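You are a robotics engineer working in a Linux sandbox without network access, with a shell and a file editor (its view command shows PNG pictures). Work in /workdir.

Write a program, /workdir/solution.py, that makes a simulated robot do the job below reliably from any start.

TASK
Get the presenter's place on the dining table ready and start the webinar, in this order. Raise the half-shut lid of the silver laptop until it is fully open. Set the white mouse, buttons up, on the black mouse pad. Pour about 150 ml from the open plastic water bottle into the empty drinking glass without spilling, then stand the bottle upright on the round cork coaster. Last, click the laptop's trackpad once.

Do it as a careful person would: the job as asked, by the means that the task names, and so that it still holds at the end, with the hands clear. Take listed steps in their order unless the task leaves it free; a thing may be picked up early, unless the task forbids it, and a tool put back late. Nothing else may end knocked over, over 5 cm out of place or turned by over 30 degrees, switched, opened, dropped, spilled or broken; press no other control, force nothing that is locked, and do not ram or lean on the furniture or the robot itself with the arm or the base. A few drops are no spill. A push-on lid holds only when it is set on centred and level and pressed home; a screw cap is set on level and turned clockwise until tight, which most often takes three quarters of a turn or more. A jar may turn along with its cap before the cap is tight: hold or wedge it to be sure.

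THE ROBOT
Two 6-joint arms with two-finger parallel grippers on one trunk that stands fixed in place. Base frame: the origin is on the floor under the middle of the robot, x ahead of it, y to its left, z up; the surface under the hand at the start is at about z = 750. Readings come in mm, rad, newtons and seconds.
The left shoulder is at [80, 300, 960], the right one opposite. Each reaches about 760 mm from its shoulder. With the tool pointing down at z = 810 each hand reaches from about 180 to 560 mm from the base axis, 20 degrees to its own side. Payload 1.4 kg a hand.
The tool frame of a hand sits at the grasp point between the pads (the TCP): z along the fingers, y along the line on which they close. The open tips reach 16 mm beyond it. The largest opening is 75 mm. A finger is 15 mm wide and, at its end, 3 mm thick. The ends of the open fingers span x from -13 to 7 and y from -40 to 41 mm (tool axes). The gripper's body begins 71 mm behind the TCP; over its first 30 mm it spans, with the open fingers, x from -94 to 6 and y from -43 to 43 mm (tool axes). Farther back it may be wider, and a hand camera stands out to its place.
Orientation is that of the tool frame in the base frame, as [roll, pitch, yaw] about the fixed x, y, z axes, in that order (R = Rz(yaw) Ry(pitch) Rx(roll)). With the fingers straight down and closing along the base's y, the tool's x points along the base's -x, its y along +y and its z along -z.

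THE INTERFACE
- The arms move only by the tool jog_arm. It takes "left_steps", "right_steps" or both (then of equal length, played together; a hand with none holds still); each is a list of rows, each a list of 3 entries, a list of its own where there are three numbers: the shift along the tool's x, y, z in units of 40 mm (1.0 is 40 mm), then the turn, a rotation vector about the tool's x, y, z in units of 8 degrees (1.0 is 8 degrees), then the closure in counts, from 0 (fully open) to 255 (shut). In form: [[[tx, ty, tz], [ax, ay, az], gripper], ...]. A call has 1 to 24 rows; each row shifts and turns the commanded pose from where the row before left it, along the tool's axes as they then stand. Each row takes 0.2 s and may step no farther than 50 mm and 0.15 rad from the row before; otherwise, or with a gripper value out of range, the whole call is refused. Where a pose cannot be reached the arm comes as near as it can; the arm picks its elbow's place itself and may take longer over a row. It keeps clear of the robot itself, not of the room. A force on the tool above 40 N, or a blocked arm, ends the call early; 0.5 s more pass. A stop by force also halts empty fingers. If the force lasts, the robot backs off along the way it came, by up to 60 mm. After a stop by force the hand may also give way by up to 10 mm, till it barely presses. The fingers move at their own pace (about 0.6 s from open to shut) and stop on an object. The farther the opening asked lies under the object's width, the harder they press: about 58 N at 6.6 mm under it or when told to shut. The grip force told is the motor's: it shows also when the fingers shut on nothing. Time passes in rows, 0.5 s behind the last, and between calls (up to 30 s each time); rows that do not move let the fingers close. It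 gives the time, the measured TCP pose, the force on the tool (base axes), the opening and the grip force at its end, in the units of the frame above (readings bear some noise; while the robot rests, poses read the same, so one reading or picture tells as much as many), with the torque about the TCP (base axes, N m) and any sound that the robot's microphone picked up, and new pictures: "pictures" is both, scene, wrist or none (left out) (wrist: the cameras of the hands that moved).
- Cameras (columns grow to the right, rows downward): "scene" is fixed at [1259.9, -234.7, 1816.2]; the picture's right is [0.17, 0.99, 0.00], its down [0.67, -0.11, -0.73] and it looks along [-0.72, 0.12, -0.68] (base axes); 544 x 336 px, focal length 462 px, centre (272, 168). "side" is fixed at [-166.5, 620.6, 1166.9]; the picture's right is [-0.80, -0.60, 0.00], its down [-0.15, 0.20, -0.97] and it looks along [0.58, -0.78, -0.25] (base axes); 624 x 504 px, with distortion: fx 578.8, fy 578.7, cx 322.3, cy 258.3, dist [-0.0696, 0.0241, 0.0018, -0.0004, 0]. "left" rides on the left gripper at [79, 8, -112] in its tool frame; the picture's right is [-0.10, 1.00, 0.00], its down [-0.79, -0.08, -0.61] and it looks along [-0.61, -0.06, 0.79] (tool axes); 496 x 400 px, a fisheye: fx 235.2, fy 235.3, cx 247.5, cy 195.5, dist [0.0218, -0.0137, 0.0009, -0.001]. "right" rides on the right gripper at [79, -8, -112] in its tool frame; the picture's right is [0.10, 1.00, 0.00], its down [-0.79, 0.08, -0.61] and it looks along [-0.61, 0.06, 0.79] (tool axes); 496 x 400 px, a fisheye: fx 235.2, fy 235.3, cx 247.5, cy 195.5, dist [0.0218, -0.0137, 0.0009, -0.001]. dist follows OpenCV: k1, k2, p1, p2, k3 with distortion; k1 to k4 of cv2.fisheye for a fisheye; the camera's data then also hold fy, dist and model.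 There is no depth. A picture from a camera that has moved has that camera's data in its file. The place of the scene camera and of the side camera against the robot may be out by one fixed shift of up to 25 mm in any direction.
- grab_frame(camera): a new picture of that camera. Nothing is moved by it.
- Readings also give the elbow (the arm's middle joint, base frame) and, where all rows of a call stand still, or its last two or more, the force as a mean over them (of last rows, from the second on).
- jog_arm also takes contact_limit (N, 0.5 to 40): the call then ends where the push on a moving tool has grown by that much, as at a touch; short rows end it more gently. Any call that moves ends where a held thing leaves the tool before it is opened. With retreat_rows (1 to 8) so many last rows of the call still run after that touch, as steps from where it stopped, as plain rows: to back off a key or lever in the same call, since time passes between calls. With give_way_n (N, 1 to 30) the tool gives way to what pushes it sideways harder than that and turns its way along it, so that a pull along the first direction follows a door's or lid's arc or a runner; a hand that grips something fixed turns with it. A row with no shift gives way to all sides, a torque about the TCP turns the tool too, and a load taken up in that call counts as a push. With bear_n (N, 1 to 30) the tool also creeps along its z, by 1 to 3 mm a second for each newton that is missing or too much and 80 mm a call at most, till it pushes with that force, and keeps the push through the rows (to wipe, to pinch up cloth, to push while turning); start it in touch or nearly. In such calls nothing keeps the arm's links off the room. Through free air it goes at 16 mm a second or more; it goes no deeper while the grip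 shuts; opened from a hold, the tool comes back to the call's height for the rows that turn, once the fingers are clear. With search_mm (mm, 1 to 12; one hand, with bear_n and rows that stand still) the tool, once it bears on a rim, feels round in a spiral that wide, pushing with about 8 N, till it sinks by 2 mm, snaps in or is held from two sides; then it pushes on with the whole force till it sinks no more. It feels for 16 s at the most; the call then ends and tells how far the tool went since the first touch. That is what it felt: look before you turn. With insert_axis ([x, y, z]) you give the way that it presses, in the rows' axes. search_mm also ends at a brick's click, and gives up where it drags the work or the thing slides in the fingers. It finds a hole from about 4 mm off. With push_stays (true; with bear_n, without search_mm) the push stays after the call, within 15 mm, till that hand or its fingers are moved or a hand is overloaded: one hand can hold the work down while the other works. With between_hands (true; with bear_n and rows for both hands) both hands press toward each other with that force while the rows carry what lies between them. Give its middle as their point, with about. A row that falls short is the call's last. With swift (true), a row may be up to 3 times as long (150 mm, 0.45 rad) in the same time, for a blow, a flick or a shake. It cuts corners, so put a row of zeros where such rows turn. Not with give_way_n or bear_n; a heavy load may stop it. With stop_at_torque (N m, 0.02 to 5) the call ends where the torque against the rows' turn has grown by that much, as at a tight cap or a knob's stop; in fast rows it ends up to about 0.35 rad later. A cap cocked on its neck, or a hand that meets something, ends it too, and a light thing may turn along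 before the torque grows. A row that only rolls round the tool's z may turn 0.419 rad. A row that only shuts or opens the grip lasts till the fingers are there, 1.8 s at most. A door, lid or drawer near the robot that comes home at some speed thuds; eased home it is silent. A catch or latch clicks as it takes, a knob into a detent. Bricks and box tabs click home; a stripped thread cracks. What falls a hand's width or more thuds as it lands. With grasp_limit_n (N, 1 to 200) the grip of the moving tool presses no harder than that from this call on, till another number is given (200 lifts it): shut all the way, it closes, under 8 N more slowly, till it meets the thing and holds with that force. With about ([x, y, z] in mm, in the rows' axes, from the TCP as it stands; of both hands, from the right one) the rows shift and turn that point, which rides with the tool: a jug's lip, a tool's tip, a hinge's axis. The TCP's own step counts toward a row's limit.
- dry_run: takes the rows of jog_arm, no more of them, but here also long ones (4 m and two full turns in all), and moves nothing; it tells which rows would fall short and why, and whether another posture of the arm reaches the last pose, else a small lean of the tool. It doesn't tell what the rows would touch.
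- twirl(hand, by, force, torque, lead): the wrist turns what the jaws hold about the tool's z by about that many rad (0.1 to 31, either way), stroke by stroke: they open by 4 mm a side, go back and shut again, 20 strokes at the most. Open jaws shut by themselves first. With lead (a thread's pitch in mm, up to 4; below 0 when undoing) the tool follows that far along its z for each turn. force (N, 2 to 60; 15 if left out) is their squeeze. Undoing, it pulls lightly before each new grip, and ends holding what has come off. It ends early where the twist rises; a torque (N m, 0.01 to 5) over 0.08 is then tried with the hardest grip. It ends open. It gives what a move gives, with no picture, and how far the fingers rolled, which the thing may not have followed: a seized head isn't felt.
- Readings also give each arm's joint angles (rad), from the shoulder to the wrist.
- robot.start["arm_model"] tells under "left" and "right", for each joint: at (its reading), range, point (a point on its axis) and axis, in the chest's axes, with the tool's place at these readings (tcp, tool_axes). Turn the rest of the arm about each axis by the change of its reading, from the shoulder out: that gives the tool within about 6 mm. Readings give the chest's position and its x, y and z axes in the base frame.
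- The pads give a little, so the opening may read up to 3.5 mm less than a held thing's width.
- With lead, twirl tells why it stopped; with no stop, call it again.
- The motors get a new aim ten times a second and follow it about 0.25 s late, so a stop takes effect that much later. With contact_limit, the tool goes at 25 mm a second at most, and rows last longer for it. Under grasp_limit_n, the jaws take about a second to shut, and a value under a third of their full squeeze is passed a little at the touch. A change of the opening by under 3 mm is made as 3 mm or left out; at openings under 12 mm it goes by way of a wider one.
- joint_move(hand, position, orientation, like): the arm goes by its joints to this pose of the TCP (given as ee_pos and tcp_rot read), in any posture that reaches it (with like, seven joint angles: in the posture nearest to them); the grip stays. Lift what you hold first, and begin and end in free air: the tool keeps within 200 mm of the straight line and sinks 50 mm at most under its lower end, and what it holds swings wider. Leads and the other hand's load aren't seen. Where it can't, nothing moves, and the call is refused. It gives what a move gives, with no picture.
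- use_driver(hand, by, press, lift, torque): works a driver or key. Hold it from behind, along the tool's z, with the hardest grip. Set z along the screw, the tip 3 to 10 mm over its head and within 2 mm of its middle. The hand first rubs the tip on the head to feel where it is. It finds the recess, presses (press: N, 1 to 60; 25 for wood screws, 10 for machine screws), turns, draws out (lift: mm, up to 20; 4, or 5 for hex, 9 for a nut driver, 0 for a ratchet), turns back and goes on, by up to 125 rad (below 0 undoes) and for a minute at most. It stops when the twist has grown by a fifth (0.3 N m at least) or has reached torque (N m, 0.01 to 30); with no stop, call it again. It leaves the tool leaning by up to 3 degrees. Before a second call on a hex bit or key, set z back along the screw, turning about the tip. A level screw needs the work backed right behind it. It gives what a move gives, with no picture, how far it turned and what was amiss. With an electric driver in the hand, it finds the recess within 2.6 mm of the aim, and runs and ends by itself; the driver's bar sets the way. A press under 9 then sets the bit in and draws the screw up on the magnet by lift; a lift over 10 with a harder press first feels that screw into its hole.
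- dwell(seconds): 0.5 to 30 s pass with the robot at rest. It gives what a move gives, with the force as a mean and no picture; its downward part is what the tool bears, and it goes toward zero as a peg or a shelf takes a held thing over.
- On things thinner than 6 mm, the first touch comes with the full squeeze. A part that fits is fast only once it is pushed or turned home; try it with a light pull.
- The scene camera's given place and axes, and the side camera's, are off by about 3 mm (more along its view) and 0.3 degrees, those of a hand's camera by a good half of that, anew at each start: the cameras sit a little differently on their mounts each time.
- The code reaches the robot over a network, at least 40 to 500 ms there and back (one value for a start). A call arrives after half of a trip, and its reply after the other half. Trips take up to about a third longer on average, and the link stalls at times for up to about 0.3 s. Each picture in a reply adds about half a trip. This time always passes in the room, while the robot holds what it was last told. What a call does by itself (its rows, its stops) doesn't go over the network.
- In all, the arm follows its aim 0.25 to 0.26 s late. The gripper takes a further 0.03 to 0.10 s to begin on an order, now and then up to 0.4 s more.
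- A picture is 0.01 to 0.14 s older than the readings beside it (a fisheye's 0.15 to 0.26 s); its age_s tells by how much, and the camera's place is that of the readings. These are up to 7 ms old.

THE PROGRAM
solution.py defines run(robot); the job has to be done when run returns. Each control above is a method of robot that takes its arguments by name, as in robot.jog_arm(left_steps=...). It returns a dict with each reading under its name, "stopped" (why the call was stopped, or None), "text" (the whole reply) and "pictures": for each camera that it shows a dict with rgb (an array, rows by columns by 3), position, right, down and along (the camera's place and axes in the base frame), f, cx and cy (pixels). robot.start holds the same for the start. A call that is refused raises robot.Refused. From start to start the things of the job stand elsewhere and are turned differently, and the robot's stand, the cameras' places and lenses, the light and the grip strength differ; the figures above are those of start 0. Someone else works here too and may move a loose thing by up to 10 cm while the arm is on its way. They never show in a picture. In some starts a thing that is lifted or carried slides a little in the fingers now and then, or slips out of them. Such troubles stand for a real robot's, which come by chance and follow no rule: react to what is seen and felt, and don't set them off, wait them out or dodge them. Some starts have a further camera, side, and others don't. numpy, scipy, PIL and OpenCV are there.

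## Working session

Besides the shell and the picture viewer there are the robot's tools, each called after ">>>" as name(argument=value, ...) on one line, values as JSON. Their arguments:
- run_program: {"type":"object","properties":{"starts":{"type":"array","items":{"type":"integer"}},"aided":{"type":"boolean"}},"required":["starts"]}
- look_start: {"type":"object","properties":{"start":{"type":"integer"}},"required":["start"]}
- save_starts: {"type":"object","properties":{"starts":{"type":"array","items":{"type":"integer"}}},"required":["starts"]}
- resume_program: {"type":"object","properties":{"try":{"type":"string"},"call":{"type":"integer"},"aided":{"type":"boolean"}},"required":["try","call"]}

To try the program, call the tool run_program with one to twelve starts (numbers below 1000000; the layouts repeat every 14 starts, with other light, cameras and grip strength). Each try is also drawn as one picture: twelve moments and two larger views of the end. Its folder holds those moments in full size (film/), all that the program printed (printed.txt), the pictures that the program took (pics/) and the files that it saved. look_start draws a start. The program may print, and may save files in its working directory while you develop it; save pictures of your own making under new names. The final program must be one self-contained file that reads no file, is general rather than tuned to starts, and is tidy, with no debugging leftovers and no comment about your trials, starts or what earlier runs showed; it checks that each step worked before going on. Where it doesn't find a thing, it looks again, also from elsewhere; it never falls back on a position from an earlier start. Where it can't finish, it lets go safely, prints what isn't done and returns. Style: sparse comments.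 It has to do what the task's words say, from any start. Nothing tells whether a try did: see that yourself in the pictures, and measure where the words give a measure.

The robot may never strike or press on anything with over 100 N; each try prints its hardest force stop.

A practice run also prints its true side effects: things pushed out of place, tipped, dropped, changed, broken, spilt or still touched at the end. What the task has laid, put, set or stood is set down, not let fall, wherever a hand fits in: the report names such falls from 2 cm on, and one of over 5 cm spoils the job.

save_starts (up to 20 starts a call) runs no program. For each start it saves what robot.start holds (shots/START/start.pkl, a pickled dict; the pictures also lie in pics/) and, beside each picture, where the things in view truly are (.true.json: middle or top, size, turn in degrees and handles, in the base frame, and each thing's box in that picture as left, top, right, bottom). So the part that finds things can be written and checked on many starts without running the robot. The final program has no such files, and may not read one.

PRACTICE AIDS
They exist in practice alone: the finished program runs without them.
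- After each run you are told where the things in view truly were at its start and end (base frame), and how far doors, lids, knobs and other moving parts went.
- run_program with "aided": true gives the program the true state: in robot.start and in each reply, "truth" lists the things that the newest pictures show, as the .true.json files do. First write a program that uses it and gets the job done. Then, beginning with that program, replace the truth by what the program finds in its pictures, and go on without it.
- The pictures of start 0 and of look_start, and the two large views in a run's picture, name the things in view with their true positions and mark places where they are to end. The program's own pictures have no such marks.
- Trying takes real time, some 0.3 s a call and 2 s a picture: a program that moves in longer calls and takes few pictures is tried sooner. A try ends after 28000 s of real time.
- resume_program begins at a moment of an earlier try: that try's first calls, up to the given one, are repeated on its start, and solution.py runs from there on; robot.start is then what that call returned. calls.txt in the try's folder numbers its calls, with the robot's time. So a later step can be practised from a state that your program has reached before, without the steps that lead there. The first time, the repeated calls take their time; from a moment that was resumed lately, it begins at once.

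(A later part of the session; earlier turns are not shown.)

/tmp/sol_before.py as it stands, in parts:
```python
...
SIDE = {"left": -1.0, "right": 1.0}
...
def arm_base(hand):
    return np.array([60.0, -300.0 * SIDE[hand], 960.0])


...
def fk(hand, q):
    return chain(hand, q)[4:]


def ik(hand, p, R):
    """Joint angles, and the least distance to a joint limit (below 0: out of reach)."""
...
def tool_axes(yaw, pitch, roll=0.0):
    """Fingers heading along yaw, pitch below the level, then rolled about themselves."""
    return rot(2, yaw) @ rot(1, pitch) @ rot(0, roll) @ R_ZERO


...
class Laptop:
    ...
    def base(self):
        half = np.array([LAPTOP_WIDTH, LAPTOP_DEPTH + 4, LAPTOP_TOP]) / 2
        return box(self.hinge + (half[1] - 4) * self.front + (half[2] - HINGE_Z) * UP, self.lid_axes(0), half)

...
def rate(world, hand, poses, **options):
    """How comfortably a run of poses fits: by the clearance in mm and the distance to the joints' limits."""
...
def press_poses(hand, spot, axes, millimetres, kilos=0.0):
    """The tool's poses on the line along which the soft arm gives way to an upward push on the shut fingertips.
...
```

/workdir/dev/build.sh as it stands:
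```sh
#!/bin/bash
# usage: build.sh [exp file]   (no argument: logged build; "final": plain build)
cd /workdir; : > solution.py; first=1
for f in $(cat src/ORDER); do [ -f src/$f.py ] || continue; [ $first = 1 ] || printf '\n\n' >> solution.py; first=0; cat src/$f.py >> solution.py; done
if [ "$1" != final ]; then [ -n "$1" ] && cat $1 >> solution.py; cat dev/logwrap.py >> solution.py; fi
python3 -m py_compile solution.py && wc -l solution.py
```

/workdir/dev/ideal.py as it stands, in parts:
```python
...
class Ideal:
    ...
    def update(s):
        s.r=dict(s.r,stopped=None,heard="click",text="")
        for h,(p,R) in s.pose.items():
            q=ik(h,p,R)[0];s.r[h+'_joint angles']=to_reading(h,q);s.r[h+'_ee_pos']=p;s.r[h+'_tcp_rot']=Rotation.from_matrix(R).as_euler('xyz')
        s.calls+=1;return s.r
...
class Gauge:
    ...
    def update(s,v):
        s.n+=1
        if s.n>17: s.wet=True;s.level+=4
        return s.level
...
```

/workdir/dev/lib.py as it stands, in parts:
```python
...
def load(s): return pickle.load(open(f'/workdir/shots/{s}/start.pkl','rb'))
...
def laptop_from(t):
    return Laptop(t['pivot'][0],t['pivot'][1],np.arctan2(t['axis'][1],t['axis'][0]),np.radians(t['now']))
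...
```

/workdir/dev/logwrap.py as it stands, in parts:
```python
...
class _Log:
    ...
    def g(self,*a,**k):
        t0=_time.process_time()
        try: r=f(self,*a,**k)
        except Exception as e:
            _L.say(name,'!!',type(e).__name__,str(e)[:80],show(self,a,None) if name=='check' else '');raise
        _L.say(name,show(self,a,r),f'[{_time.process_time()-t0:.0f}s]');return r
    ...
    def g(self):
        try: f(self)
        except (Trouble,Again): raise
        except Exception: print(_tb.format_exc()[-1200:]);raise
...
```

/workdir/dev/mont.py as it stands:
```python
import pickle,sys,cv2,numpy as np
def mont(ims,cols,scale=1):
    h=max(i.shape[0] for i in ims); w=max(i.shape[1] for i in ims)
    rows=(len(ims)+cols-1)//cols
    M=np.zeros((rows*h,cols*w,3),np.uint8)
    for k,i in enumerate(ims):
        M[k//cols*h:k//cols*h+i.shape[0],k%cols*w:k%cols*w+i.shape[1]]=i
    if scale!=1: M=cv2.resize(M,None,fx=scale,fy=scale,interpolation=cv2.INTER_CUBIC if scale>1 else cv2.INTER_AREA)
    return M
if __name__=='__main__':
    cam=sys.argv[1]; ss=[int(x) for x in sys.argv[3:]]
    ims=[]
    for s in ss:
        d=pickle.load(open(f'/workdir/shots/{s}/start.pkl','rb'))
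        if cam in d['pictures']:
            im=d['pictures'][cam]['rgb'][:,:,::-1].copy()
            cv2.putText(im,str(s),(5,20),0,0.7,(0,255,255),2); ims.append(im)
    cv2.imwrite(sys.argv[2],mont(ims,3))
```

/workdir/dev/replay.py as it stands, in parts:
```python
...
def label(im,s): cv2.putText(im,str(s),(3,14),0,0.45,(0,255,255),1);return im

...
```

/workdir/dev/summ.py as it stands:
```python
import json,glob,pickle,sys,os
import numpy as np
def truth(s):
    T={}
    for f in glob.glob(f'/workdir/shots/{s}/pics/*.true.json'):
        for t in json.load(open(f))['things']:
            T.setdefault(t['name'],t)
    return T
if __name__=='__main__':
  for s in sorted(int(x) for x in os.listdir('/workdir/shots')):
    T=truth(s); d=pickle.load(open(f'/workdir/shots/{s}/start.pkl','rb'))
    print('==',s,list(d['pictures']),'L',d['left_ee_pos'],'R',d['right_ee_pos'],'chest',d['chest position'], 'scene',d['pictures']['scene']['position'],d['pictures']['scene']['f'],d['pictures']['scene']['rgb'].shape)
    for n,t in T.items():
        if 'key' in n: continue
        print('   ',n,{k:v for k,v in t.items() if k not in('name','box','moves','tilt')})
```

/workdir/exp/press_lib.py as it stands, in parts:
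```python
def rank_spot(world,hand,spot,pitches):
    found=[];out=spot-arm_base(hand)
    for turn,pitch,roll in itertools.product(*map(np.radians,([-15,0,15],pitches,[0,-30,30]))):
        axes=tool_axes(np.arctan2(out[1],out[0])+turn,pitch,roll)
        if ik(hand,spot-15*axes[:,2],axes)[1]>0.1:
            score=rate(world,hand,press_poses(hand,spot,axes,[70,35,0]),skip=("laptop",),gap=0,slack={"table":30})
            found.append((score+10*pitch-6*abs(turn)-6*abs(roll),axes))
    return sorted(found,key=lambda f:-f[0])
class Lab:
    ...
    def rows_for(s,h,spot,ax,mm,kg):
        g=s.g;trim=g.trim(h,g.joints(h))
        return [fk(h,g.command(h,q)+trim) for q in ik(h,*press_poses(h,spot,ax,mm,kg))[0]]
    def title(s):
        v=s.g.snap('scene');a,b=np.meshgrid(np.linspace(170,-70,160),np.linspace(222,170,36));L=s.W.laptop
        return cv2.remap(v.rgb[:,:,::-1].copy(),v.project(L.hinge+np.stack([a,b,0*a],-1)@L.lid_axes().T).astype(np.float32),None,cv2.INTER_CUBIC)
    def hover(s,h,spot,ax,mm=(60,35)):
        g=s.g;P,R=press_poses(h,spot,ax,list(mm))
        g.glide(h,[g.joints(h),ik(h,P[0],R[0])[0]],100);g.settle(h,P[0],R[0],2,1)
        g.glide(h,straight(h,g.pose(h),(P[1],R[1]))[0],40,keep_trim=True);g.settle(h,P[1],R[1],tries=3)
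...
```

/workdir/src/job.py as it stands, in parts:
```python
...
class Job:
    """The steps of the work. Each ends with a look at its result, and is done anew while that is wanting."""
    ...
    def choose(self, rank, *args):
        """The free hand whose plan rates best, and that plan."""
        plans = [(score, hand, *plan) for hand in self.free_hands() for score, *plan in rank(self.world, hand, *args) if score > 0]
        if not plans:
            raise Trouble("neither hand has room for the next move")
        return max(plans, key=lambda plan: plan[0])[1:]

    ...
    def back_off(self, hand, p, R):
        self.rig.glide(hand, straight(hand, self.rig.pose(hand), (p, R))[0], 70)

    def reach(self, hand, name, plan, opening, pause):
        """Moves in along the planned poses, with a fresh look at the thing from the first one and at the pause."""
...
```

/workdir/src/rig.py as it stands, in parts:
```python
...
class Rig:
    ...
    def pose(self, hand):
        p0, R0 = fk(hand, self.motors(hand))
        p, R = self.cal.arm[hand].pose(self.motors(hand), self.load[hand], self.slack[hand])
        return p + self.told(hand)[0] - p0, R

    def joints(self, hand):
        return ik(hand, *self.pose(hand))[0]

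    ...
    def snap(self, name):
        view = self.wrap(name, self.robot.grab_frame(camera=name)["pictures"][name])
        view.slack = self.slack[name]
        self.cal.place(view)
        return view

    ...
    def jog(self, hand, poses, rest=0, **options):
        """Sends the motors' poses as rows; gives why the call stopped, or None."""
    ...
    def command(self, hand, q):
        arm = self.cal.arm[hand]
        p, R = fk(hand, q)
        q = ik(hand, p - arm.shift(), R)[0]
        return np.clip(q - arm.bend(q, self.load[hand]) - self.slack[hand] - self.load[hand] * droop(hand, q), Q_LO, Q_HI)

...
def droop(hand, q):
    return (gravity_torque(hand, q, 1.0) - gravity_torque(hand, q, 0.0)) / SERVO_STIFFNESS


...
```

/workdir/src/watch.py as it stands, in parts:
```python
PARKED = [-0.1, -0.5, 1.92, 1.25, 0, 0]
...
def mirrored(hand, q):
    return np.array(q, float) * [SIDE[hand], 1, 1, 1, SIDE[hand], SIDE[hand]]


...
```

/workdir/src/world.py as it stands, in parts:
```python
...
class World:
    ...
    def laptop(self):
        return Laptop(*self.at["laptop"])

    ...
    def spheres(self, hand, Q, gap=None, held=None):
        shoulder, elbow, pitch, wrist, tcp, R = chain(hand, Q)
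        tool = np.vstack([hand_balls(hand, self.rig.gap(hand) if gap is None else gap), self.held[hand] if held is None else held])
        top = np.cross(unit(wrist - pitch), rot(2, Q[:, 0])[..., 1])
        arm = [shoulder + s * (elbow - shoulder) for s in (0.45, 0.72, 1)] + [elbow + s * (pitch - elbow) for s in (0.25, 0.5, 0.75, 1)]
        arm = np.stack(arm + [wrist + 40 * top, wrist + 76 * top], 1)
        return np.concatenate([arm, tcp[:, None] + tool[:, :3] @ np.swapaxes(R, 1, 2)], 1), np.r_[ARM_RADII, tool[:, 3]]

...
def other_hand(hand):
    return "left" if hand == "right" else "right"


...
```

```bash
cd /workdir; export OMP_NUM_THREADS=1 OPENBLAS_NUM_THREADS=1; python3 - <<'E'
exec(open('/workdir/dev/replay.py').read())
for s in range(14):
    T=truth(s);print(s,T['laptop lid']['pivot'],T['laptop lid']['axis'],T.get('clicker back button',{}).get('handles'),T.get('slide clicker',{}).get('centre'))
E
grep -h rank_presses runs/028*/trace.txt; cat src/kin.py | head -70
```

```text
0 [560.0, -4.0, 763.0] [0.87, -0.49, 0.0] None None
1 [646.0, 216.0, 763.0] [0.96, 0.27, 0.0] None None
2 [510.0, 96.0, 763.0] [0.87, -0.49, 0.0] None None
3 [560.0, 46.0, 763.0] [0.87, -0.49, 0.0] None None
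4 [610.0, 46.0, 763.0] [0.87, -0.49, 0.0] None None
5 [610.0, 46.0, 763.0] [0.87, -0.49, 0.0] None None
6 [560.0, -4.0, 763.0] [0.87, -0.49, 0.0] None None
7 [610.0, 96.0, 763.0] [0.87, -0.49, 0.0] None None
8 [560.0, 46.0, 763.0] [0.87, -0.49, 0.0] None None
9 [660.0, 46.0, 763.0] [0.87, -0.49, 0.0] None None
10 [560.0, 96.0, 763.0] [0.87, -0.49, 0.0] None None
11 [560.0, -4.0, 763.0] [0.87, -0.49, 0.0] None None
12 [610.0, 46.0, 763.0] [0.87, -0.49, 0.0] None None
13 [610.0, 96.0, 763.0] [0.87, -0.49, 0.0] None None
279 choose rank_presses['left', [697.34, 205.06, 766.0]] [1s]
279 choose rank_presses['left', [694.69, 253.95, 766.0]] [1s]
278 choose rank_presses['left', [648.8, 154.45, 766.0]] [1s]
283 choose rank_presses['left', [592.28, 391.38, 766.0]] [1s]
305 choose rank_presses['left', [600.69, 253.93, 766.0]] [1s]
280 choose rank_presses['left', [648.64, 204.57, 766.0]] [1s]
277 choose rank_presses['left', [698.28, 203.44, 766.0]] [1s]
280 choose rank_presses['left', [693.74, 204.19, 766.0]] [1s]
299 choose rank_presses['left', [647.8, 152.44, 766.0]] [1s]
275 choose rank_presses['left', [694.83, 256.0, 766.0]] [1s]
265 choose rank_presses['left', [645.91, 205.21, 766.0]] [1s]
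278 choose rank_presses['left', [748.78, 203.51, 766.0]] [0s]
TABLE = 750.0
SIDE = {"left": -1.0, "right": 1.0}
R_ZERO = np.array([[0.0, 0, 1], [0, 1, 0], [-1, 0, 0]])
WRIST_TO_TCP = np.array([44.0, 0.0, 166.3])
UPPER, FORE, FORE_UP, WRIST = 264.0, 245.0, 60.0, 74.0
Q_LO = np.array([-2.5, -1.535, 0.035, -1.535, -1.535, -2.059])
Q_HI = np.array([2.5, 2.059, 3.054, 1.535, 1.535, 2.059])
UP = np.array([0.0, 0.0, 1.0])


def unit(v):
    v = np.asarray(v, float)
    return v / np.maximum(np.linalg.norm(v, axis=-1, keepdims=True), 1e-9)


def rot(axis, angle):
    a = np.asarray(angle, float)
    i, j = (axis + 1) % 3, (axis + 2) % 3
    m = np.zeros(a.shape + (3, 3))
    m[..., axis, axis] = 1
    m[..., i, i] = m[..., j, j] = np.cos(a)
    m[..., j, i] = np.sin(a)
    m[..., i, j] = -np.sin(a)
    return m


def expm(v):
    return Rotation.from_rotvec(v).as_matrix()


def logm(m):
    return Rotation.from_matrix(m).as_rotvec()


def arm_base(hand):
    return np.array([60.0, -300.0 * SIDE[hand], 960.0])


def from_reading(hand, j):
    s = SIDE[hand]
    return np.array([s * j[0], j[1], j[3], j[4], -s * (j[5] - np.pi / 2), s * j[6]])


def to_reading(hand, q):
    s = SIDE[hand]
    return [s * q[0], q[1], 0.0, q[2], q[3], np.pi / 2 - s * q[4], s * q[5]]


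def chain(hand, q):
    """Shoulder, elbow, wrist pitch joint, wrist centre, TCP and the tool's axes."""
    q = np.asarray(q, float)
    yaw = rot(2, q[..., 0])
    r2 = yaw @ rot(1, q[..., 1])
    r3 = r2 @ rot(1, q[..., 2] - np.pi / 2)
    r4 = r3 @ rot(1, q[..., 3])
    R = r4 @ rot(2, q[..., 4]) @ rot(0, q[..., 5]) @ R_ZERO
    shoulder = arm_base(hand) + 20 * yaw[..., 0]
    elbow = shoulder + UPPER * r2[..., 2]
    pitch = elbow + FORE * r3[..., 0] + FORE_UP * r3[..., 2]
    wrist = pitch + WRIST * r4[..., 0]
    return shoulder, elbow, pitch, wrist, wrist + R @ WRIST_TO_TCP, R


def fk(hand, q):
    return chain(hand, q)[4:]


def ik(hand, p, R):
    """Joint angles, and the least distance to a joint limit (below 0: out of reach)."""
    w = p - R @ WRIST_TO_TCP - arm_base(hand)
```

```bash
cd /workdir; export OMP_NUM_THREADS=1 OPENBLAS_NUM_THREADS=1; cat exp/press_lib.py > exp/e16.py; cat >> exp/e16.py <<'E'
PROF={'a':(12,[-13,-38,-60]),'b':(6,[-19,-44,-60]),'c':(12,[-28,-60]),'d':(12,[-3,-18,-33,-48,-60]),'w':(10,[.14,.28,.40])}
N=10
def run(robot):
    import pickle
    s=Lab(robot);h=s.h;W=s.W;g=s.g;rng=np.random.default_rng(int(abs(s.spot[0])*10));out=[('start',[],'',s.title())]
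    o=other_hand(h);b=np.r_[W.laptop.hinge[:2]+[-4,-596],770];kax=rank_spot(W,o,b,range(40,86,5))[0][1]
    s.job.reach(o,"laptop",lambda:press_poses(o,b,kax,[90,60,35]),0,1)
    def reset():
        nonlocal b
        t=robot.T.get('clicker back button')
        if t and np.linalg.norm(np.array(t['handles'][0])[:2]-b[:2])>2.5: b=np.r_[t['handles'][0][:2],770.];s.hover(o,b,kax)
        rows=s.rows_for(o,b,kax,[10,-10,-35,-35,0,35],0)
        for _ in range(1): g.jog(o,rows*4)
        n=(g.read.get('heard') or '').count('click')
        if n<5: g.jog(o,rows*2)
    s.hover(o,b,kax);g.snap(o);s.hover(h,s.spot,s.best)
    corners=np.array([[x,y,15.5] for x in(-5,7) for y in(-3,3)])
    def tip():
        p,R=g.pose(h);return (p+corners@R.T)[:,2].min()-766
    def rows(mm,trim): return [fk(h,g.command(h,q)+trim) for q in ik(h,*press_poses(h,s.spot,s.best,mm))[0]]
    trim=g.trim(h,g.joints(h));off=0
    for i in range(N):
        v=list(PROF)[i%len(PROF)];h0,mm=PROF[v];heard='';H=[]
        for _ in range(4):
            want=h0+rng.uniform(-2,2)
            g.jog(h,rows([want+off+12,want+off+5,want+off],trim));z=tip();H.append(z);off+=0.4*(want-z)
            if g.read.get('heard'): heard+='?'
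            q0=ik(h,*g.aim[h])[0]
            if v=='w': R=[fk(h,q0+[0,0,0,m,0,0]) for m in mm]
            else: R=rows(np.array(mm)+off+want-h0,trim)
            st=g.jog(h,R);heard+=str((g.read.get('heard') or '').count('click'))+('s' if st and 'force' in st else 'b' if st else '')
            g.jog(h,(R[-2::-1] if not st else [])+[fk(h,q0)]+rows([want+off+22],trim))
            if g.read.get('heard'): heard+='+'
        out.append((v,H,heard,s.title()))
        reset()
        if i%5==4: out.append(('reset',[],'',s.title()));g.snap(o)
        del robot.log[1:]
    pickle.dump(out,open('titles.pkl','wb'))
E
dev/build.sh exp/e16.py
cat > dev/t127.py <<'E'
exec(open('/workdir/dev/replay.py').read())
def width(c):
    c=c.astype(float);teal=(c[...,1]-c[...,2]>30).mean(1)>0.35;y=np.nonzero(teal)[0]
    c=c[y.min()+2:y.max()-1];x=np.nonzero((c[...,1]-c[...,2]>30).mean(0)>0.5)[0];c=c[:,x.min()+2:x.max()-8]
    x=np.nonzero(np.sort(c[...,2],0)[-3:].mean(0)>110)[0];return x.max()-x.min()
ALL=[]
for f in sorted(p for a in sys.argv[1:] for p in glob.glob(f'runs/{a}/titles.pkl')):
    out=pickle.load(open(f,'rb'));w0=width(out[0][3]);R=[(o[0],o[1],o[2],width(o[3])/w0) for o in out];ALL+=[r+(f,) for r in R]
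    print(f,' '.join(f'{r[0][0]}{100*r[3]:.0f}' for r in R))
    if len(out)<15:
        for r in R: print(r[0],np.round(r[1],1),r[2])
ims=[label(np.hstack([np.zeros((36,110,3),np.uint8),o[3]]).copy(),f'{o[0]} {o[2]}') for o in out[:60]]
while len(ims)%15: ims.append(0*ims[0])
cv2.imwrite('view/a.png',np.hstack([np.vstack(ims[k:k+15]) for k in range(0,len(ims),15)]))
pickle.dump(ALL,open('cache/titles2.pkl','wb'))
E
```

```text
1894 solution.py
```

>>> run_program(starts=[121], aided=true)

```text
start 121: the program ran to its end; ended at 493 s after 300 calls; force stops 1, the hardest at 40 N; side effects: clicker back was pressed out of turn; picture: runs/034_start121/film.png
truly, at the start (base frame, mm): laptop lid middle [696.0, 111.0, 847.0], turned to 44.8 degrees (shut 0.0, open 105.0); computer mouse middle [427.0, -6.0, 764.0], turned -104.0 degrees; mouse pad middle [424.0, 202.0, 762.0], turned 0.0 degrees; water bottle middle [599.0, -141.0, 856.0], turned -99.0 degrees; drinking glass middle [402.0, -96.0, 805.0], turned 88.0 degrees; cork coaster middle [550.0, -287.0, 753.0], turned 76.0 degrees; trackpad middle [751.0, 209.0, 765.0], slid to -0.0 (shut 0.0, open 1.0); right arrow key middle [606.0, 215.0, 764.0], slid to -0.0 (shut 0.0, open 2.0); down arrow key middle [623.0, 205.0, 764.0], slid to -0.0 (shut 0.0, open 2.0); lid middle [650.0, -400.0, 756.0], turned 0.0 degrees; right mouse button middle [448.0, -27.0, 767.0], slid to -0.0 (shut 0.0, open 1.0); left mouse button middle [456.0, 3.0, 767.0], slid to -0.0 (shut 0.0, open 1.0); laptop middle [717.0, 149.0, 758.0], turned 151.0 degrees; slide clicker middle [650.0, -550.0, 759.0], turned 0.0 degrees; clicker back button middle [656.0, -550.0, 768.0], slid to -0.0 (shut 0.0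, open 2.0); space key middle [732.0, 144.0, 764.0], slid to -0.0 (shut 0.0, open 2.0)
truly, at the end (base frame, mm): laptop lid middle [636.0, 6.0, 867.0], turned to 109.9 degrees (shut 0.0, open 105.0); computer mouse middle [427.0, -6.0, 764.0], turned -104.0 degrees; mouse pad middle [424.0, 202.0, 762.0], turned 0.0 degrees; water bottle middle [599.0, -141.0, 856.0], turned -99.0 degrees; drinking glass middle [402.0, -96.0, 805.0], turned 88.0 degrees; cork coaster middle [550.0, -287.0, 753.0], turned 76.0 degrees; trackpad middle [751.0, 207.0, 766.0], slid to -0.0 (shut 0.0, open 1.0); clicker back button middle [668.0, -554.0, 768.0], slid to -0.0 (shut 0.0, open 2.0); clicker next button middle [692.0, -555.0, 768.0], slid to -0.0 (shut 0.0, open 2.0); slide clicker middle [662.0, -554.0, 759.0], turned -1.0 degrees; space key middle [731.0, 142.0, 765.0], slid to -0.0 (shut 0.0, open 2.0); laptop middle [717.0, 146.0, 759.0], turned 150.0 degrees; B key middle [717.0, 128.0, 765.0], slid to -0.0 (shut 0.0, open 2.0); N key middle [700.0, 137.0, 765.0], slid to -0.0 (shut 0.0, open 2.0); V key middle [734.0, 118.0, 766.0], slid to -0.0 (shut 0.0, open 2.0); menu key middle [672.0, 175.0, 765.0], slid to -0.0 (shut 0.0, open 2.0)
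truly, parts that move: laptop lid turns from 0 (shut) to 105 (open) degrees: 44.8 at the start, 44.8 to 109.9 on the way, 109.9 at the end; trackpad slides from 0 (shut) to 1 (open) mm: -0 at the start, -0 to 1 on the way, -0 at the end; right arrow key slides from 0 (shut) to 2 (open) mm: -0 at the start, -0 to -0 on the way, -0 at the end; down arrow key slides from 0 (shut) to 2 (open) mm: -0 at the start, -0 to -0 on the way, -0 at the end; right mouse button slides from 0 (shut) to 1 (open) mm: -0 at the start, -0 to -0 on the way, -0 at the end; left mouse button slides from 0 (shut) to 1 (open) mm: -0 at the start, -0 to -0 on the way, -0 at the end; clicker back button slides from 0 (shut) to 2 (open) mm: -0 at the start, -0 to -0 on the way, -0 at the end; space key slides from 0 (shut) to 2 (open) mm: -0 at the start, -0 to -0 on the way, -0 at the end
```

```bash
cd /workdir; export OMP_NUM_THREADS=1 OPENBLAS_NUM_THREADS=1; python3 dev/t127.py '034_*'; cat runs/034*/printed.txt
```

```text
runs/034_start121/titles.pkl s100 a42 b42 c42 d46 w46 r99 a41 b46 c41 d46 w46 r99
start [] 
a [25.2  8.6  3.7  3.1] 1111
b [11.  10.4  2.7  3.1] 1111
c [ 8.2  6.9 11.  16.3] 1111
d [10.2  9.5  8.9 14. ] 1111
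w [11.  20.6 15.6 18.9] 111s1
reset [] 
a [16.8  5.5  6.5  3.6] 1111
b [7.3 3.6 5.8 6.4] 1111
c [ 5.   8.7  7.7 14.5] 1111
d [ 8.7 12.1  7.5 13.5] 1111
w [16.3 20.3 14.7 16.8] 1111
reset [] 
```

```bash
cd /workdir; export OMP_NUM_THREADS=1 OPENBLAS_NUM_THREADS=1; cat exp/press_lib.py > exp/e17.py; cat >> exp/e17.py <<'E'
def tips(gap): return np.array([[x,y,15.5] for x in(-5,7) for y in(-3-gap/2,3+gap/2)])
def pp(hand,spot,axes,mm,gap):
    c=tips(gap)@axes.T
    q=ik(hand,spot-c[c[:,2]<c[:,2].min()+1].mean(0),axes)[0];by=droop(hand,q)
    k=np.linalg.norm(fk(hand,q+by/2)[0]-fk(hand,q-by/2)[0])
    return fk(hand,q+np.outer(-np.array(mm)/k,by))
def rank_side(world,hand,spot,gap):
    found=[];out=spot-arm_base(hand)
    for turn,pitch,roll in itertools.product(*map(np.radians,([-15,0,15],range(21,60,3),[-90,90,-75,75]))):
        axes=tool_axes(np.arctan2(out[1],out[0])+turn,pitch,roll);poses=pp(hand,spot,axes,[70,35,0],gap)
        if ik(hand,*poses)[1].min()>0.1:
            c,r=world.spheres(hand,ik(hand,*poses)[0][2:],gap)
            heel=(world.laptop.base()(c[0])-r)[np.linalg.norm(c[0]-spot,axis=1)>75].min()
            score=rate(world,hand,poses,skip=("laptop",),gap=gap,slack={"table":10})
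            found.append((score+2*min(heel,10)-30*pitch-6*abs(turn),np.degrees([turn,pitch,roll]),heel,axes))
    return sorted(found,key=lambda f:-f[0])
BLOCKS=[(0,{'a':(12,[-13,-38,-60]),'c':(12,[-28,-60])},10),
        (50,{'f':(10,[6,2,-2,-6,-10,-14,-19,-25,-33,-45,-60]),'g':(12,[-3,-18,-33,-48,-60]),'h':(12,[-18,-48,-60])},18)]
def run(robot):
    import pickle
    s=Lab(robot);h=s.h;W=s.W;g=s.g;rng=np.random.default_rng(int(abs(s.spot[0])*10));out=[('start',[],'',s.title())]
    o=other_hand(h);b=np.r_[W.laptop.hinge[:2]+[-4,-596],770];kax=rank_spot(W,o,b,range(40,86,5))[0][1]
    s.job.reach(o,"laptop",lambda:press_poses(o,b,kax,[90,60,35]),0,1)
    def aim():
        nonlocal b
        t=robot.T.get('clicker back button')
        if t and np.linalg.norm(np.array(t['handles'][0])[:2]-b[:2])>2.5: b=np.r_[t['handles'][0][:2],770.];s.hover(o,b,kax)
    def reset():
        aim();rows=s.rows_for(o,b,kax,[10,-10,-35,-35,0,35],0);g.jog(o,rows*4)
        if (g.read.get('heard') or '').count('click')<5: g.jog(o,rows*2)
    s.hover(o,b,kax);g.snap(o)
    for gap,PROF,N in BLOCKS:
        ax=s.best
        if gap:
            s.job.back_off(h,*(x[0] for x in press_poses(h,s.spot,s.best,[110])))
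            r=rank_side(W,h,s.spot,gap);print(r[0][:3]);ax=r[0][3]
            s.job.reach(h,"laptop",lambda:pp(h,s.spot,ax,[90,60,35],gap),gap,1)
        def tip():
            p,R=g.pose(h);return (p+tips(g.gap(h))@R.T)[:,2].min()-766
        def rows(mm): return [fk(h,g.command(h,q)+trim) for q in ik(h,*pp(h,s.spot,ax,mm,gap))[0]]
        trim=g.trim(h,g.joints(h));off=0
        for i in range(N):
            v=list(PROF)[i%len(PROF)];h0,mm=PROF[v];heard='';H=[]
            for _ in range(4):
                want=h0+rng.uniform(-2,2)
                g.jog(h,rows([want+off+12,want+off+5,want+off]));z=tip();H.append(z);off+=0.3*(want-z)
                if g.read.get('heard'): heard+='?'
                q0=ik(h,*g.aim[h])[0]
                R=rows(np.array(mm)+off+want-h0)
                st=g.jog(h,R);heard+=str((g.read.get('heard') or '').count('click'))+('s' if st and 'force' in st else 'b' if st else '')
                g.jog(h,(rows(np.array([-30,0,15,35])+off) if not st else rows([want+off+10,want+off+22])))
                if g.read.get('heard'): heard+='+'
            out.append((v,H,heard,s.title()))
            reset()
            if i%6==5: out.append(('reset',[],'',s.title()));g.snap(o)
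            del robot.log[1:]
            pickle.dump(out,open('titles.pkl','wb'))
E
dev/build.sh exp/e17.py; cat > /tmp/t.py <<'E'
exec(open('/workdir/dev/lib.py').read());exec(open('/workdir/dev/ideal.py').read().split('if __name__')[0]) if False else None
src=open('/workdir/exp/e17.py').read();exec(src.split('BLOCKS=')[0])
E
sed -n 1,30p dev/ideal.py
```

```text
1913 solution.py
# the job on an ideal robot with perfect sight; usage: ideal.py layouts... [shift=name:seed]
exec(open('/workdir/dev/lib.py').read())
import traceback
class Ideal:
    class Refused(Exception): pass
    def __init__(s,n):
        s.start=load(n);s.r=dict(s.start);s.notes=[];s.calls=0;s.job=None;s.least=(999,'')
        s.pose={h:fk(h,from_reading(h,s.r[h+'_joint angles'])) for h in SIDE};s.update()
    def update(s):
        s.r=dict(s.r,stopped=None,heard="click",text="")
        for h,(p,R) in s.pose.items():
            q=ik(h,p,R)[0];s.r[h+'_joint angles']=to_reading(h,q);s.r[h+'_ee_pos']=p;s.r[h+'_tcp_rot']=Rotation.from_matrix(R).as_euler('xyz')
        s.calls+=1;return s.r
    def joint_move(s,**k): return s.update()
    def dwell(s,**k): return s.update()
    def jog_arm(s,**k):
        for h in SIDE:
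            rows=k.get(h+'_steps')
            if not rows: continue
            assert len(rows)<=24
            p,R=s.pose[h]
            for t,w,g in rows:
                assert np.linalg.norm(t)*40<=50 and np.linalg.norm(w)*np.radians(8)<=0.15,(t,w)
                p=p+R@np.array(t)*40;R=R@expm(np.array(w)*np.radians(8))
            s.pose[h]=p,R;s.r['time_s']+=0.2*len(rows)+0.7
            gap=75*(1-g/255)
            if g==255 and 'grasp_limit_n' in k: gap={20:56,35:62}[k['grasp_limit_n']]
            elif g==255 and s.r[h+'_finger_gap']>50 and s.job.thing and s.job.hand==h: gap=s.r[h+'_finger_gap']
            s.r[h+'_finger_gap']=gap
        return s.update()
```

```bash
cd /workdir; export OMP_NUM_THREADS=1 OPENBLAS_NUM_THREADS=1; sed -n 30,80p dev/ideal.py; cat src/world.py
```

```text
        return s.update()
Rig.command=lambda s,h,q:q
Rig.pose=lambda s,h:s.told(h)
Rig.weigh=lambda s,h:0.4
Rig.look=Rig.snap=lambda s,n:None
Job.sight_grip=lambda s,v:1
class Gauge:
    def __init__(s,v,g,l): s.level,s.wet,s.n=l,False,0
    def update(s,v):
        s.n+=1
        if s.n>17: s.wet=True;s.level+=4
        return s.level
    def at_rest(s,v): return s.level
def simulate(n,moves={},verbose=False):
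    rb=Ideal(n);job=rb.job=Job(rb);T=truth(n);at=job.at
    def survey():
        for h in SIDE: rb.pose[h]=fk(h,mirrored(h,PARKED));job.rig.aim[h]=rb.pose[h]
        job.rig.read=rb.update();c=lambda n:np.r_[T[n]['centre'][:2],750.]
        at.update(laptop=laptop_from(T['laptop lid']).state,bottle=c('water bottle'),glass=c('drinking glass'),coaster=c('cork coaster'),
                  pad=np.r_[c('mouse pad'),np.radians(T['mouse pad']['yaw']+60)],mouse=np.r_[c('computer mouse'),np.radians(T['computer mouse']['yaw']+90)])
        for k,d in moves.items(): at[k][:2]+=d
        job.watch.places=GRID[::4,::4].reshape(-1,3)
    def check(*need):
        job.checks=getattr(job,'checks',0)+1
        for h in SIDE:
            L=job.world.laptop;p=job.rig.pose(h)[0];d=p-L.hinge
            if abs(job.rig.gap(h)-FORK_GAP)<1 and abs(abs(d@L.along)-148)<5: at['laptop'][3]=max(at['laptop'][3],fork_angle(L,p)-0.1)
        return {k:None for k in job.rig.slack}
    job.watch.survey=survey;job.watch.check=check
    out=[]
    for name in ('choose','plan_bottle','plan_pour'):
        def wrap(f,name=name):
            def g(*a):
                r=f(*a);out.append('%s eye%s cost %.0f sc %.0f'%(np.degrees(r[:2]).round(),((lambda p,R:p+R@CAMERA_AT)(*fk(other_hand(job.hand),r[2][0][1]))-at['glass']).round(),r[2][0][0],max(s for s,t,p in rank_pours(job.world,job.hand,job.grip) if (t,p)==r[:2])) if name=='plan_pour' else r[0][0]+(str(GRIPS.index(r[1])) if name=='plan_bottle' else ''));return r
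            return g
        setattr(job,name,wrap(getattr(job,name)))
    t0=time.time();tight=[]
    def follow(hand,path,*a,**k):
        c=job.world.clearance(hand,densify(path),skip=('beyond',),slack={'table':15});z=fk(hand,densify(path))[0][:,2];tight.append('%.0f'%c.min()+('*' if c.min()<min(c[0],c[-1],25)-3 else '')+(f'^{z.max()-max(z[0],z[-1]):.0f}' if job.thing and hand==job.hand and z.max()>max(z[0],z[-1])+8 else ''));return Watch.follow(job.watch,hand,path,*a,**k)
    job.watch.follow=follow
    try:
        job.work();job.finish()
    except (Trouble,Again) as e: out.append('!! '+str(e))
    print(n,moves,' '.join(out),'calls',rb.calls,'checks',job.checks,'t',round(rb.r['time_s']),'cpu',round(time.time()-t0),' '.join(tight),flush=True)
    return job
if __name__=='__main__':
    for n in sys.argv[1:]: simulate(int(n))
ARM_RADII = [45, 45, 52, 48, 45, 45, 46, 38, 42]


class World:
    """What is known to stand where, and the moves that keep clear of it."""

    def __init__(self, rig):
        self.rig = rig
        self.rng = np.random.default_rng(0)
        self.at = {}
        self.depth = 2000.0
        self.held = {hand: np.zeros((0, 4)) for hand in SIDE}

    @property
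    def laptop(self):
        return Laptop(*self.at["laptop"])

    def things(self):
        """Distance functions. What lies deeper in the table than the work is not surveyed, and so kept out of."""
        at = self.at
        found = {"table": lambda p: p[..., 2] - TABLE, "beyond": lambda p: self.depth - p[..., 0],
                 "plate": box([26, 0, 822], np.eye(3), [128, 434, 26]), "pole": cylinder([-20, 0], 50, 1600)}
        for hand in SIDE:
            found["base " + hand] = cylinder(arm_base(hand), 52, 995)
        if "laptop" in at:
            found["laptop"], found["lid"] = self.laptop.base(), self.laptop.lid()
        if "mouse" in at:
            found["mouse"] = box(at["mouse"][:3] + MOUSE_SIZE[2] / 2 * UP, rot(2, at["mouse"][3]), MOUSE_SIZE / 2)
        if "pad" in at:
            turn = rot(2, at["pad"][3])
            found["wrist rest"] = box(at["pad"][:3] + turn @ [85, 0, 8], turn, [34, 52, 16])
        if "bottle" in at:
            body, neck = (cylinder(at["bottle"], r, at["bottle"][2] + top) for r, top in ((32, 168), (17, BOTTLE_TOP)))
            found["bottle"] = lambda p: np.minimum(body(p), neck(p))
        if "glass" in at:
            found["glass"] = cylinder(at["glass"], GLASS_R, TABLE + GLASS_TOP)
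        return found

    def spheres(self, hand, Q, gap=None, held=None):
        shoulder, elbow, pitch, wrist, tcp, R = chain(hand, Q)
        tool = np.vstack([hand_balls(hand, self.rig.gap(hand) if gap is None else gap), self.held[hand] if held is None else held])
        top = np.cross(unit(wrist - pitch), rot(2, Q[:, 0])[..., 1])
        arm = [shoulder + s * (elbow - shoulder) for s in (0.45, 0.72, 1)] + [elbow + s * (pitch - elbow) for s in (0.25, 0.5, 0.75, 1)]
        arm = np.stack(arm + [wrist + 40 * top, wrist + 76 * top], 1)
        return np.concatenate([arm, tcp[:, None] + tool[:, :3] @ np.swapaxes(R, 1, 2)], 1), np.r_[ARM_RADII, tool[:, 3]]

    def other_arm(self, hand, Q=None):
        other = other_hand(hand)
        centres, radii = self.spheres(other, self.rig.joints(other)[None] if Q is None else Q)
        return balls(centres.reshape(-1, 3), np.tile(radii, len(centres)) + 15)

    def cover(self, name, camera=None):
        """Distance from all that can hide the named thing from a camera, or take up its place."""
        things, own = self.things(), ("laptop", "lid") if name == "laptop" else (name,)
        parts = [things[part] for part in ("laptop", "lid", "mouse", "bottle", "plate", "pole") if part in things and part not in own]
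        for hand in SIDE:
            centres, radii = self.spheres(hand, self.rig.joints(hand)[None])
            first = len(radii) - len(self.held[hand]) if hand == camera else 0
            if first < len(radii):
                parts.append(balls(centres[0, first:], radii[first:] - 4))
        return lambda p: np.min([distance(p) for distance in parts], 0)

    def clearance(self, hand, Q, skip=(), gap=None, held=None, extra=(), slack=None):
        """Least distance of the arm from all things, for each row of joint angles; slack credits named things."""
        Q = np.atleast_2d(Q)
        centres, radii = self.spheres(hand, Q, gap, held)
        things = dict(self.things(), other=self.other_arm(hand), **{f"extra {k}": e for k, e in enumerate(extra)})
        least = np.full(len(Q), 200.0)
        for name, distance in things.items():
            if name not in skip:
                first = 4 if name == "base " + hand else 0
                least = np.minimum(least, (distance(centres[:, first:]) - radii[first:]).min(1) + (slack or {}).get(name, 0))
        own = np.linalg.norm(centres[:, 8:, None] - centres[:, None, :3], axis=-1) - radii[8:, None] - radii[:3]
        return np.minimum(least, own.min((1, 2)))

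    def blocked(self, hand, Q, ends, margin, **options):
        """Which rows of joint angles lack room; the margin is less near ends that are themselves close to something."""
        Q = np.vstack([ends, Q])
        room, (P, R) = self.clearance(hand, Q, **options), fk(hand, Q)
        eased = room[:2] - 2.5 + 0.2 * np.linalg.norm(P[:, None] - P[:2], axis=-1)
        return ((room < np.minimum(eased.min(1), margin)) | (ik(hand, P, R)[1] < 0.005))[2:]

    def escape(self, hand, q, **options):
        """A short way from a tight place into the open."""
        way = [q]
        while len(way) < 10 and self.clearance(hand, way[-1], **options)[0] < 50:
            near = np.clip(way[-1] + 0.07 * unit(self.rng.normal(0, 1, (150, 6))), Q_LO + 0.04, Q_HI - 0.04)
            near = near[ik(hand, *fk(hand, near))[1] > 0.02]
            way.append(near[self.clearance(hand, near, **options).argmax()] if len(near) else q)
        return way[1:]

    def connect(self, ends, spread, blocked):
        """Grows a tree of ways from each of two ends till they meet."""
        trees, (a, b) = [[way] for way in ends], (way[-1] for way in ends)
        for k in range(250):
            target = a + self.rng.random() * (b - a) + min(k / 30, 1) * self.rng.normal(0, spread)
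            for tree in trees[::1 - k % 2 * 2]:
                way = min(tree, key=lambda way: np.linalg.norm((way[-1] - target) / (spread + 0.01)))
                steps = densify([way[-1], target], 0.04)
                stop = blocked(steps)
                target = steps[max(stop.argmax() - 2, 0) if stop.any() else -1]
                tree.append(way + [target])
            if not stop.any():
                return self.shorten(densify(trees[0][-1] + trees[1][-1][::-1], 0.04), blocked)
        return None

    def shorten(self, path, blocked):
        for _ in range(60):
            i, j = np.sort(self.rng.integers(-3, len(path) + 3, 2).clip(0, len(path) - 1))
            cut = densify(path[[i, j]], 0.04)
            if j > i + 1 and not blocked(cut).any():
                path = np.vstack([path[:i], cut, path[j + 1:]])
        return ndimage.uniform_filter1d(np.pad(path, ((1, 1), (0, 0)), "edge"), 3, 0, mode="nearest")

    def route(self, hand, goal, **options):
        ends = [self.rig.joints(hand), goal]
        if not self.blocked(hand, densify(ends), ends, 32, **options).any():
            return ends
        ways = [[q] + self.escape(hand, q, **options) for q in ends]
        spread = np.array([0.4, 0.4, 0.5, 0.6, 0.7, 1])
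        for margin in (35, 20):
            path = self.connect(ways, spread, lambda Q: self.blocked(hand, Q, ends, margin, **options))
            if path is not None:
                return path
        return None

    def low_route(self, hand, start, goal, tilt, scale=200.0):
        """A way for a held thing that keeps it as low as can be, and level to about tilt."""
        def joints(states):
            return ik(hand, scale * states[:, :3], rot(0, states[:, 4]) @ rot(1, states[:, 5]) @ rot(2, states[:, 3]) @ goal[1])[0]

        ends = np.array([np.r_[p / scale, logm(R @ goal[1].T)[2], 0, 0] for p, R in (start, goal)])
        for margin, lift, free in ((22, 0, 0), (22, 20, 0), (22, 20, 1), (14, 0, 0), (14, 20, 1), (20, 60, 1), (14, 125, 1), (8, 20, 1), (8, 200, 1)):
            ways = [[end, end + [0, 0, lift / scale, 0, 0, 0]] for end in ends]
            path = self.connect(ways, np.array([0.6, 0.6, 0, 0.6, free * tilt, free * tilt]),
                                lambda S: self.blocked(hand, joints(S), joints(ends), margin, slack={"table": margin - 7}))
            if path is not None:
                return np.vstack([ik(hand, *start)[0], joints(path)])
        return None

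    def vantages(self, hand, points, distance, elevation, azimuth=None, seen=(), extra=(), blocking=()):
        """Joint angles, each with its cost, from which the hand's camera has the points in plain view; best first."""
        n, rng, middle = 12000, self.rng, points.mean(0)
        toward = arm_base(hand) - middle
        wanted, spread = (np.arctan2(toward[1], toward[0]), 1.2) if azimuth is None else azimuth
        noise = rng.normal(0, 1, (3, n))
        ray = (rot(2, wanted + spread * noise[0]) @ rot(1, -elevation - 0.12 * noise[1]))[..., 0]
        eye = middle + ray * (distance * np.exp(0.2 * noise[2]))[:, None]
        model = self.rig.wrap(hand, self.rig.robot.start["pictures"][hand])
        mount = Rotation.from_euler("xyz", self.rig.robot.start[hand + "_tcp_rot"]).as_matrix().T @ model.R
        pixel = np.stack([rng.uniform(110, 385, n), rng.uniform(60, 170, n)], -1)
        sight = model.bearings(pixel) @ mount.T
        R = frame(-ray, rng.normal(0, 1, (n, 3)) - UP) @ np.swapaxes(frame(sight, np.array([1.0, 0, 0])), 1, 2)
        Q, margin = ik(hand, eye - R @ CAMERA_AT, R)
        uv = model.pixels((points - eye[:, None]) @ R @ mount)
        inside = cv2.erode(model.free, np.ones((21, 21), np.uint8), borderValue=0)
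        cost = (noise ** 2).sum(0) + 2 * (np.linalg.norm(pixel - model.c, axis=1) / 130) ** 2 + 0.3 * Q[:, 5] ** 2
        keep = np.nonzero((margin > 0.1) & (lookup(inside, uv, True) > 0).all(1))[0]
        keep = keep[np.argsort(cost[keep])][:1200]
        for others in ((), extra) if len(keep) else ():
            keep = keep[self.clearance(hand, Q[keep], {"other"} & set(seen), extra=others) > 28][:250]
            if not len(keep):
                return []
        line = points[:, None] + np.linspace(0.04, 0.9, 16)[:, None] * (eye[keep][:, None, None] - points[:, None])
        things = dict(self.things(), other=self.other_arm(hand))
        for distance_to in [things[name] for name in things if name not in ("table", "beyond", "wrist rest", *seen)] + list(blocking):
            cost[keep] += 60 * (distance_to(line).min(2) < 4).mean(1)
        return [(cost[k], Q[k]) for k in keep[np.argsort(cost[keep])]]


def other_hand(hand):
    return "left" if hand == "right" else "right"


def frame(first, second):
    side = unit(np.cross(first, second))
    return np.stack([first, np.cross(side, first), side], -1)
```

```bash
cd /workdir; export OMP_NUM_THREADS=1 OPENBLAS_NUM_THREADS=1; cat > /tmp/t.py <<'E'
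exec(open('/workdir/dev/ideal.py').read().split('if __name__')[0])
exec(open('/workdir/exp/e17.py').read().split('BLOCKS=')[0])
for n in (9,12,2,13,1,0,3):
    rb=Ideal(n);job=Job(rb);T=truth(n);W=job.world
    for h in SIDE: rb.pose[h]=fk(h,mirrored(h,PARKED))
    job.rig.read=rb.update();s=laptop_from(T['laptop lid']).state;s[3]=np.radians(108);job.at['laptop']=s
    h,spot,ax=job.choose(rank_presses);r=rank_side(W,h,spot,50);print(n,[(round(x[0]),x[1],round(x[2])) for x in r[:3]])
E
python3 /tmp/t.py; cat src/shapes.py | head -60
```

```text
9 [(36, array([  0.,  24., -75.]), 10), (36, array([ 0., 24., 75.]), 10), (35, array([ 0., 27., 75.]), 14)]
12 [(36, array([  0.,  24., -75.]), 10), (36, array([ 0., 24., 75.]), 10), (35, array([  0.,  27., -75.]), 14)]
2 [(36, array([ 0., 24., 75.]), 10), (36, array([  0.,  24., -75.]), 10), (35, array([  0.,  27., -75.]), 14)]
13 [(36, array([  0.,  24., -75.]), 10), (36, array([ 0., 24., 75.]), 10), (35, array([  0.,  27., -75.]), 14)]
1 [(36, array([ 0., 24., 75.]), 10), (36, array([  0.,  24., -75.]), 10), (35, array([  0.,  27., -75.]), 14)]
0 [(36, array([  0.,  24., -75.]), 10), (36, array([ 0., 24., 75.]), 10), (35, array([  0.,  27., -75.]), 14)]
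3 [(36, array([  0.,  24., -75.]), 10), (36, array([ 0., 24., 75.]), 10), (35, array([  0.,  27., -75.]), 14)]
BOTTLE_Z = np.array([0, 6, 110, 125, 143, 188, 213.0])
BOTTLE_R = np.array([26, 31.5, 32, 31, 29, 12.5, 12.5])
BOTTLE_TOP, LIP_R = 213.0, 11.0
GLASS_TOP, GLASS_R, GLASS_FOOT_R, GLASS_FLOOR = 110.0, 35.0, 30.5, 9.0
COASTER_R, COASTER_TOP = 50.0, 6.0
PAD_HALF, PAD_TOP = np.array([128.0, 90.0]), 4.0
MOUSE_SIZE = np.array([102.0, 58.0, 27.0])
LAPTOP_WIDTH, LAPTOP_DEPTH, LAPTOP_TOP, HINGE_Z = 352.0, 238.0, 16.0, 13.0
LID_OPEN, TRACKPAD_AT = np.radians(105), 186.0
FORK_GAP, FORK_PLAY, MOUSE_GRIP_Z = 44.0, 0.1, 17.0
CAMERA_AT = np.array([79.0, 0.0, -112.0])
LEVELS = np.arange(GLASS_FLOOR, GLASS_TOP - 8, 0.5)


def inner_radius(z):
    return np.interp(z, [0, GLASS_TOP], [GLASS_FOOT_R, GLASS_R]) - 1.8


def millilitres(level):
    return np.pi * inner_radius((level + GLASS_FLOOR) / 2) ** 2 * (level - GLASS_FLOOR) / 1000


class Laptop:
    """Placed by the middle of its hinge; along runs with the hinge, front points to the user."""

    def __init__(self, x, y, yaw, angle):
        self.state = np.array([x, y, yaw, angle])
        self.hinge, self.angle = np.array([x, y, TABLE + HINGE_Z]), angle
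        self.along, self.front = rot(2, yaw).T[:2]

    def lid_axes(self, angle=None):
        """Columns: with the hinge, up the lid, out of its back."""
        return rot(2, self.state[2]) @ rot(0, self.angle if angle is None else angle)

    def front_corners(self):
        return [self.hinge + end * LAPTOP_WIDTH / 2 * self.along + LAPTOP_DEPTH * self.front for end in (-1, 1)]

    def base(self):
        half = np.array([LAPTOP_WIDTH, LAPTOP_DEPTH + 4, LAPTOP_TOP]) / 2
        return box(self.hinge + (half[1] - 4) * self.front + (half[2] - HINGE_Z) * UP, self.lid_axes(0), half)

    def lid(self, angle=None):
        axes = self.lid_axes(angle)
        return box(self.hinge + axes @ [0, LAPTOP_DEPTH / 2 - 5, 6], axes, [LAPTOP_WIDTH / 2, LAPTOP_DEPTH / 2 + 5, 4])


def cylinder(centre, radius, top, bottom=0.0):
    def distance(p):
        a = np.hypot(p[..., 0] - centre[0], p[..., 1] - centre[1]) - radius
        b = np.maximum(p[..., 2] - top, bottom - p[..., 2])
        return np.hypot(np.maximum(a, 0), np.maximum(b, 0)) + np.minimum(np.maximum(a, b), 0)
    return distance


def box(centre, axes, half):
    def distance(p):
        d = np.abs((p - centre) @ axes) - half
        return np.linalg.norm(np.maximum(d, 0), axis=-1) + np.minimum(d.max(-1), 0)
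    return distance
```

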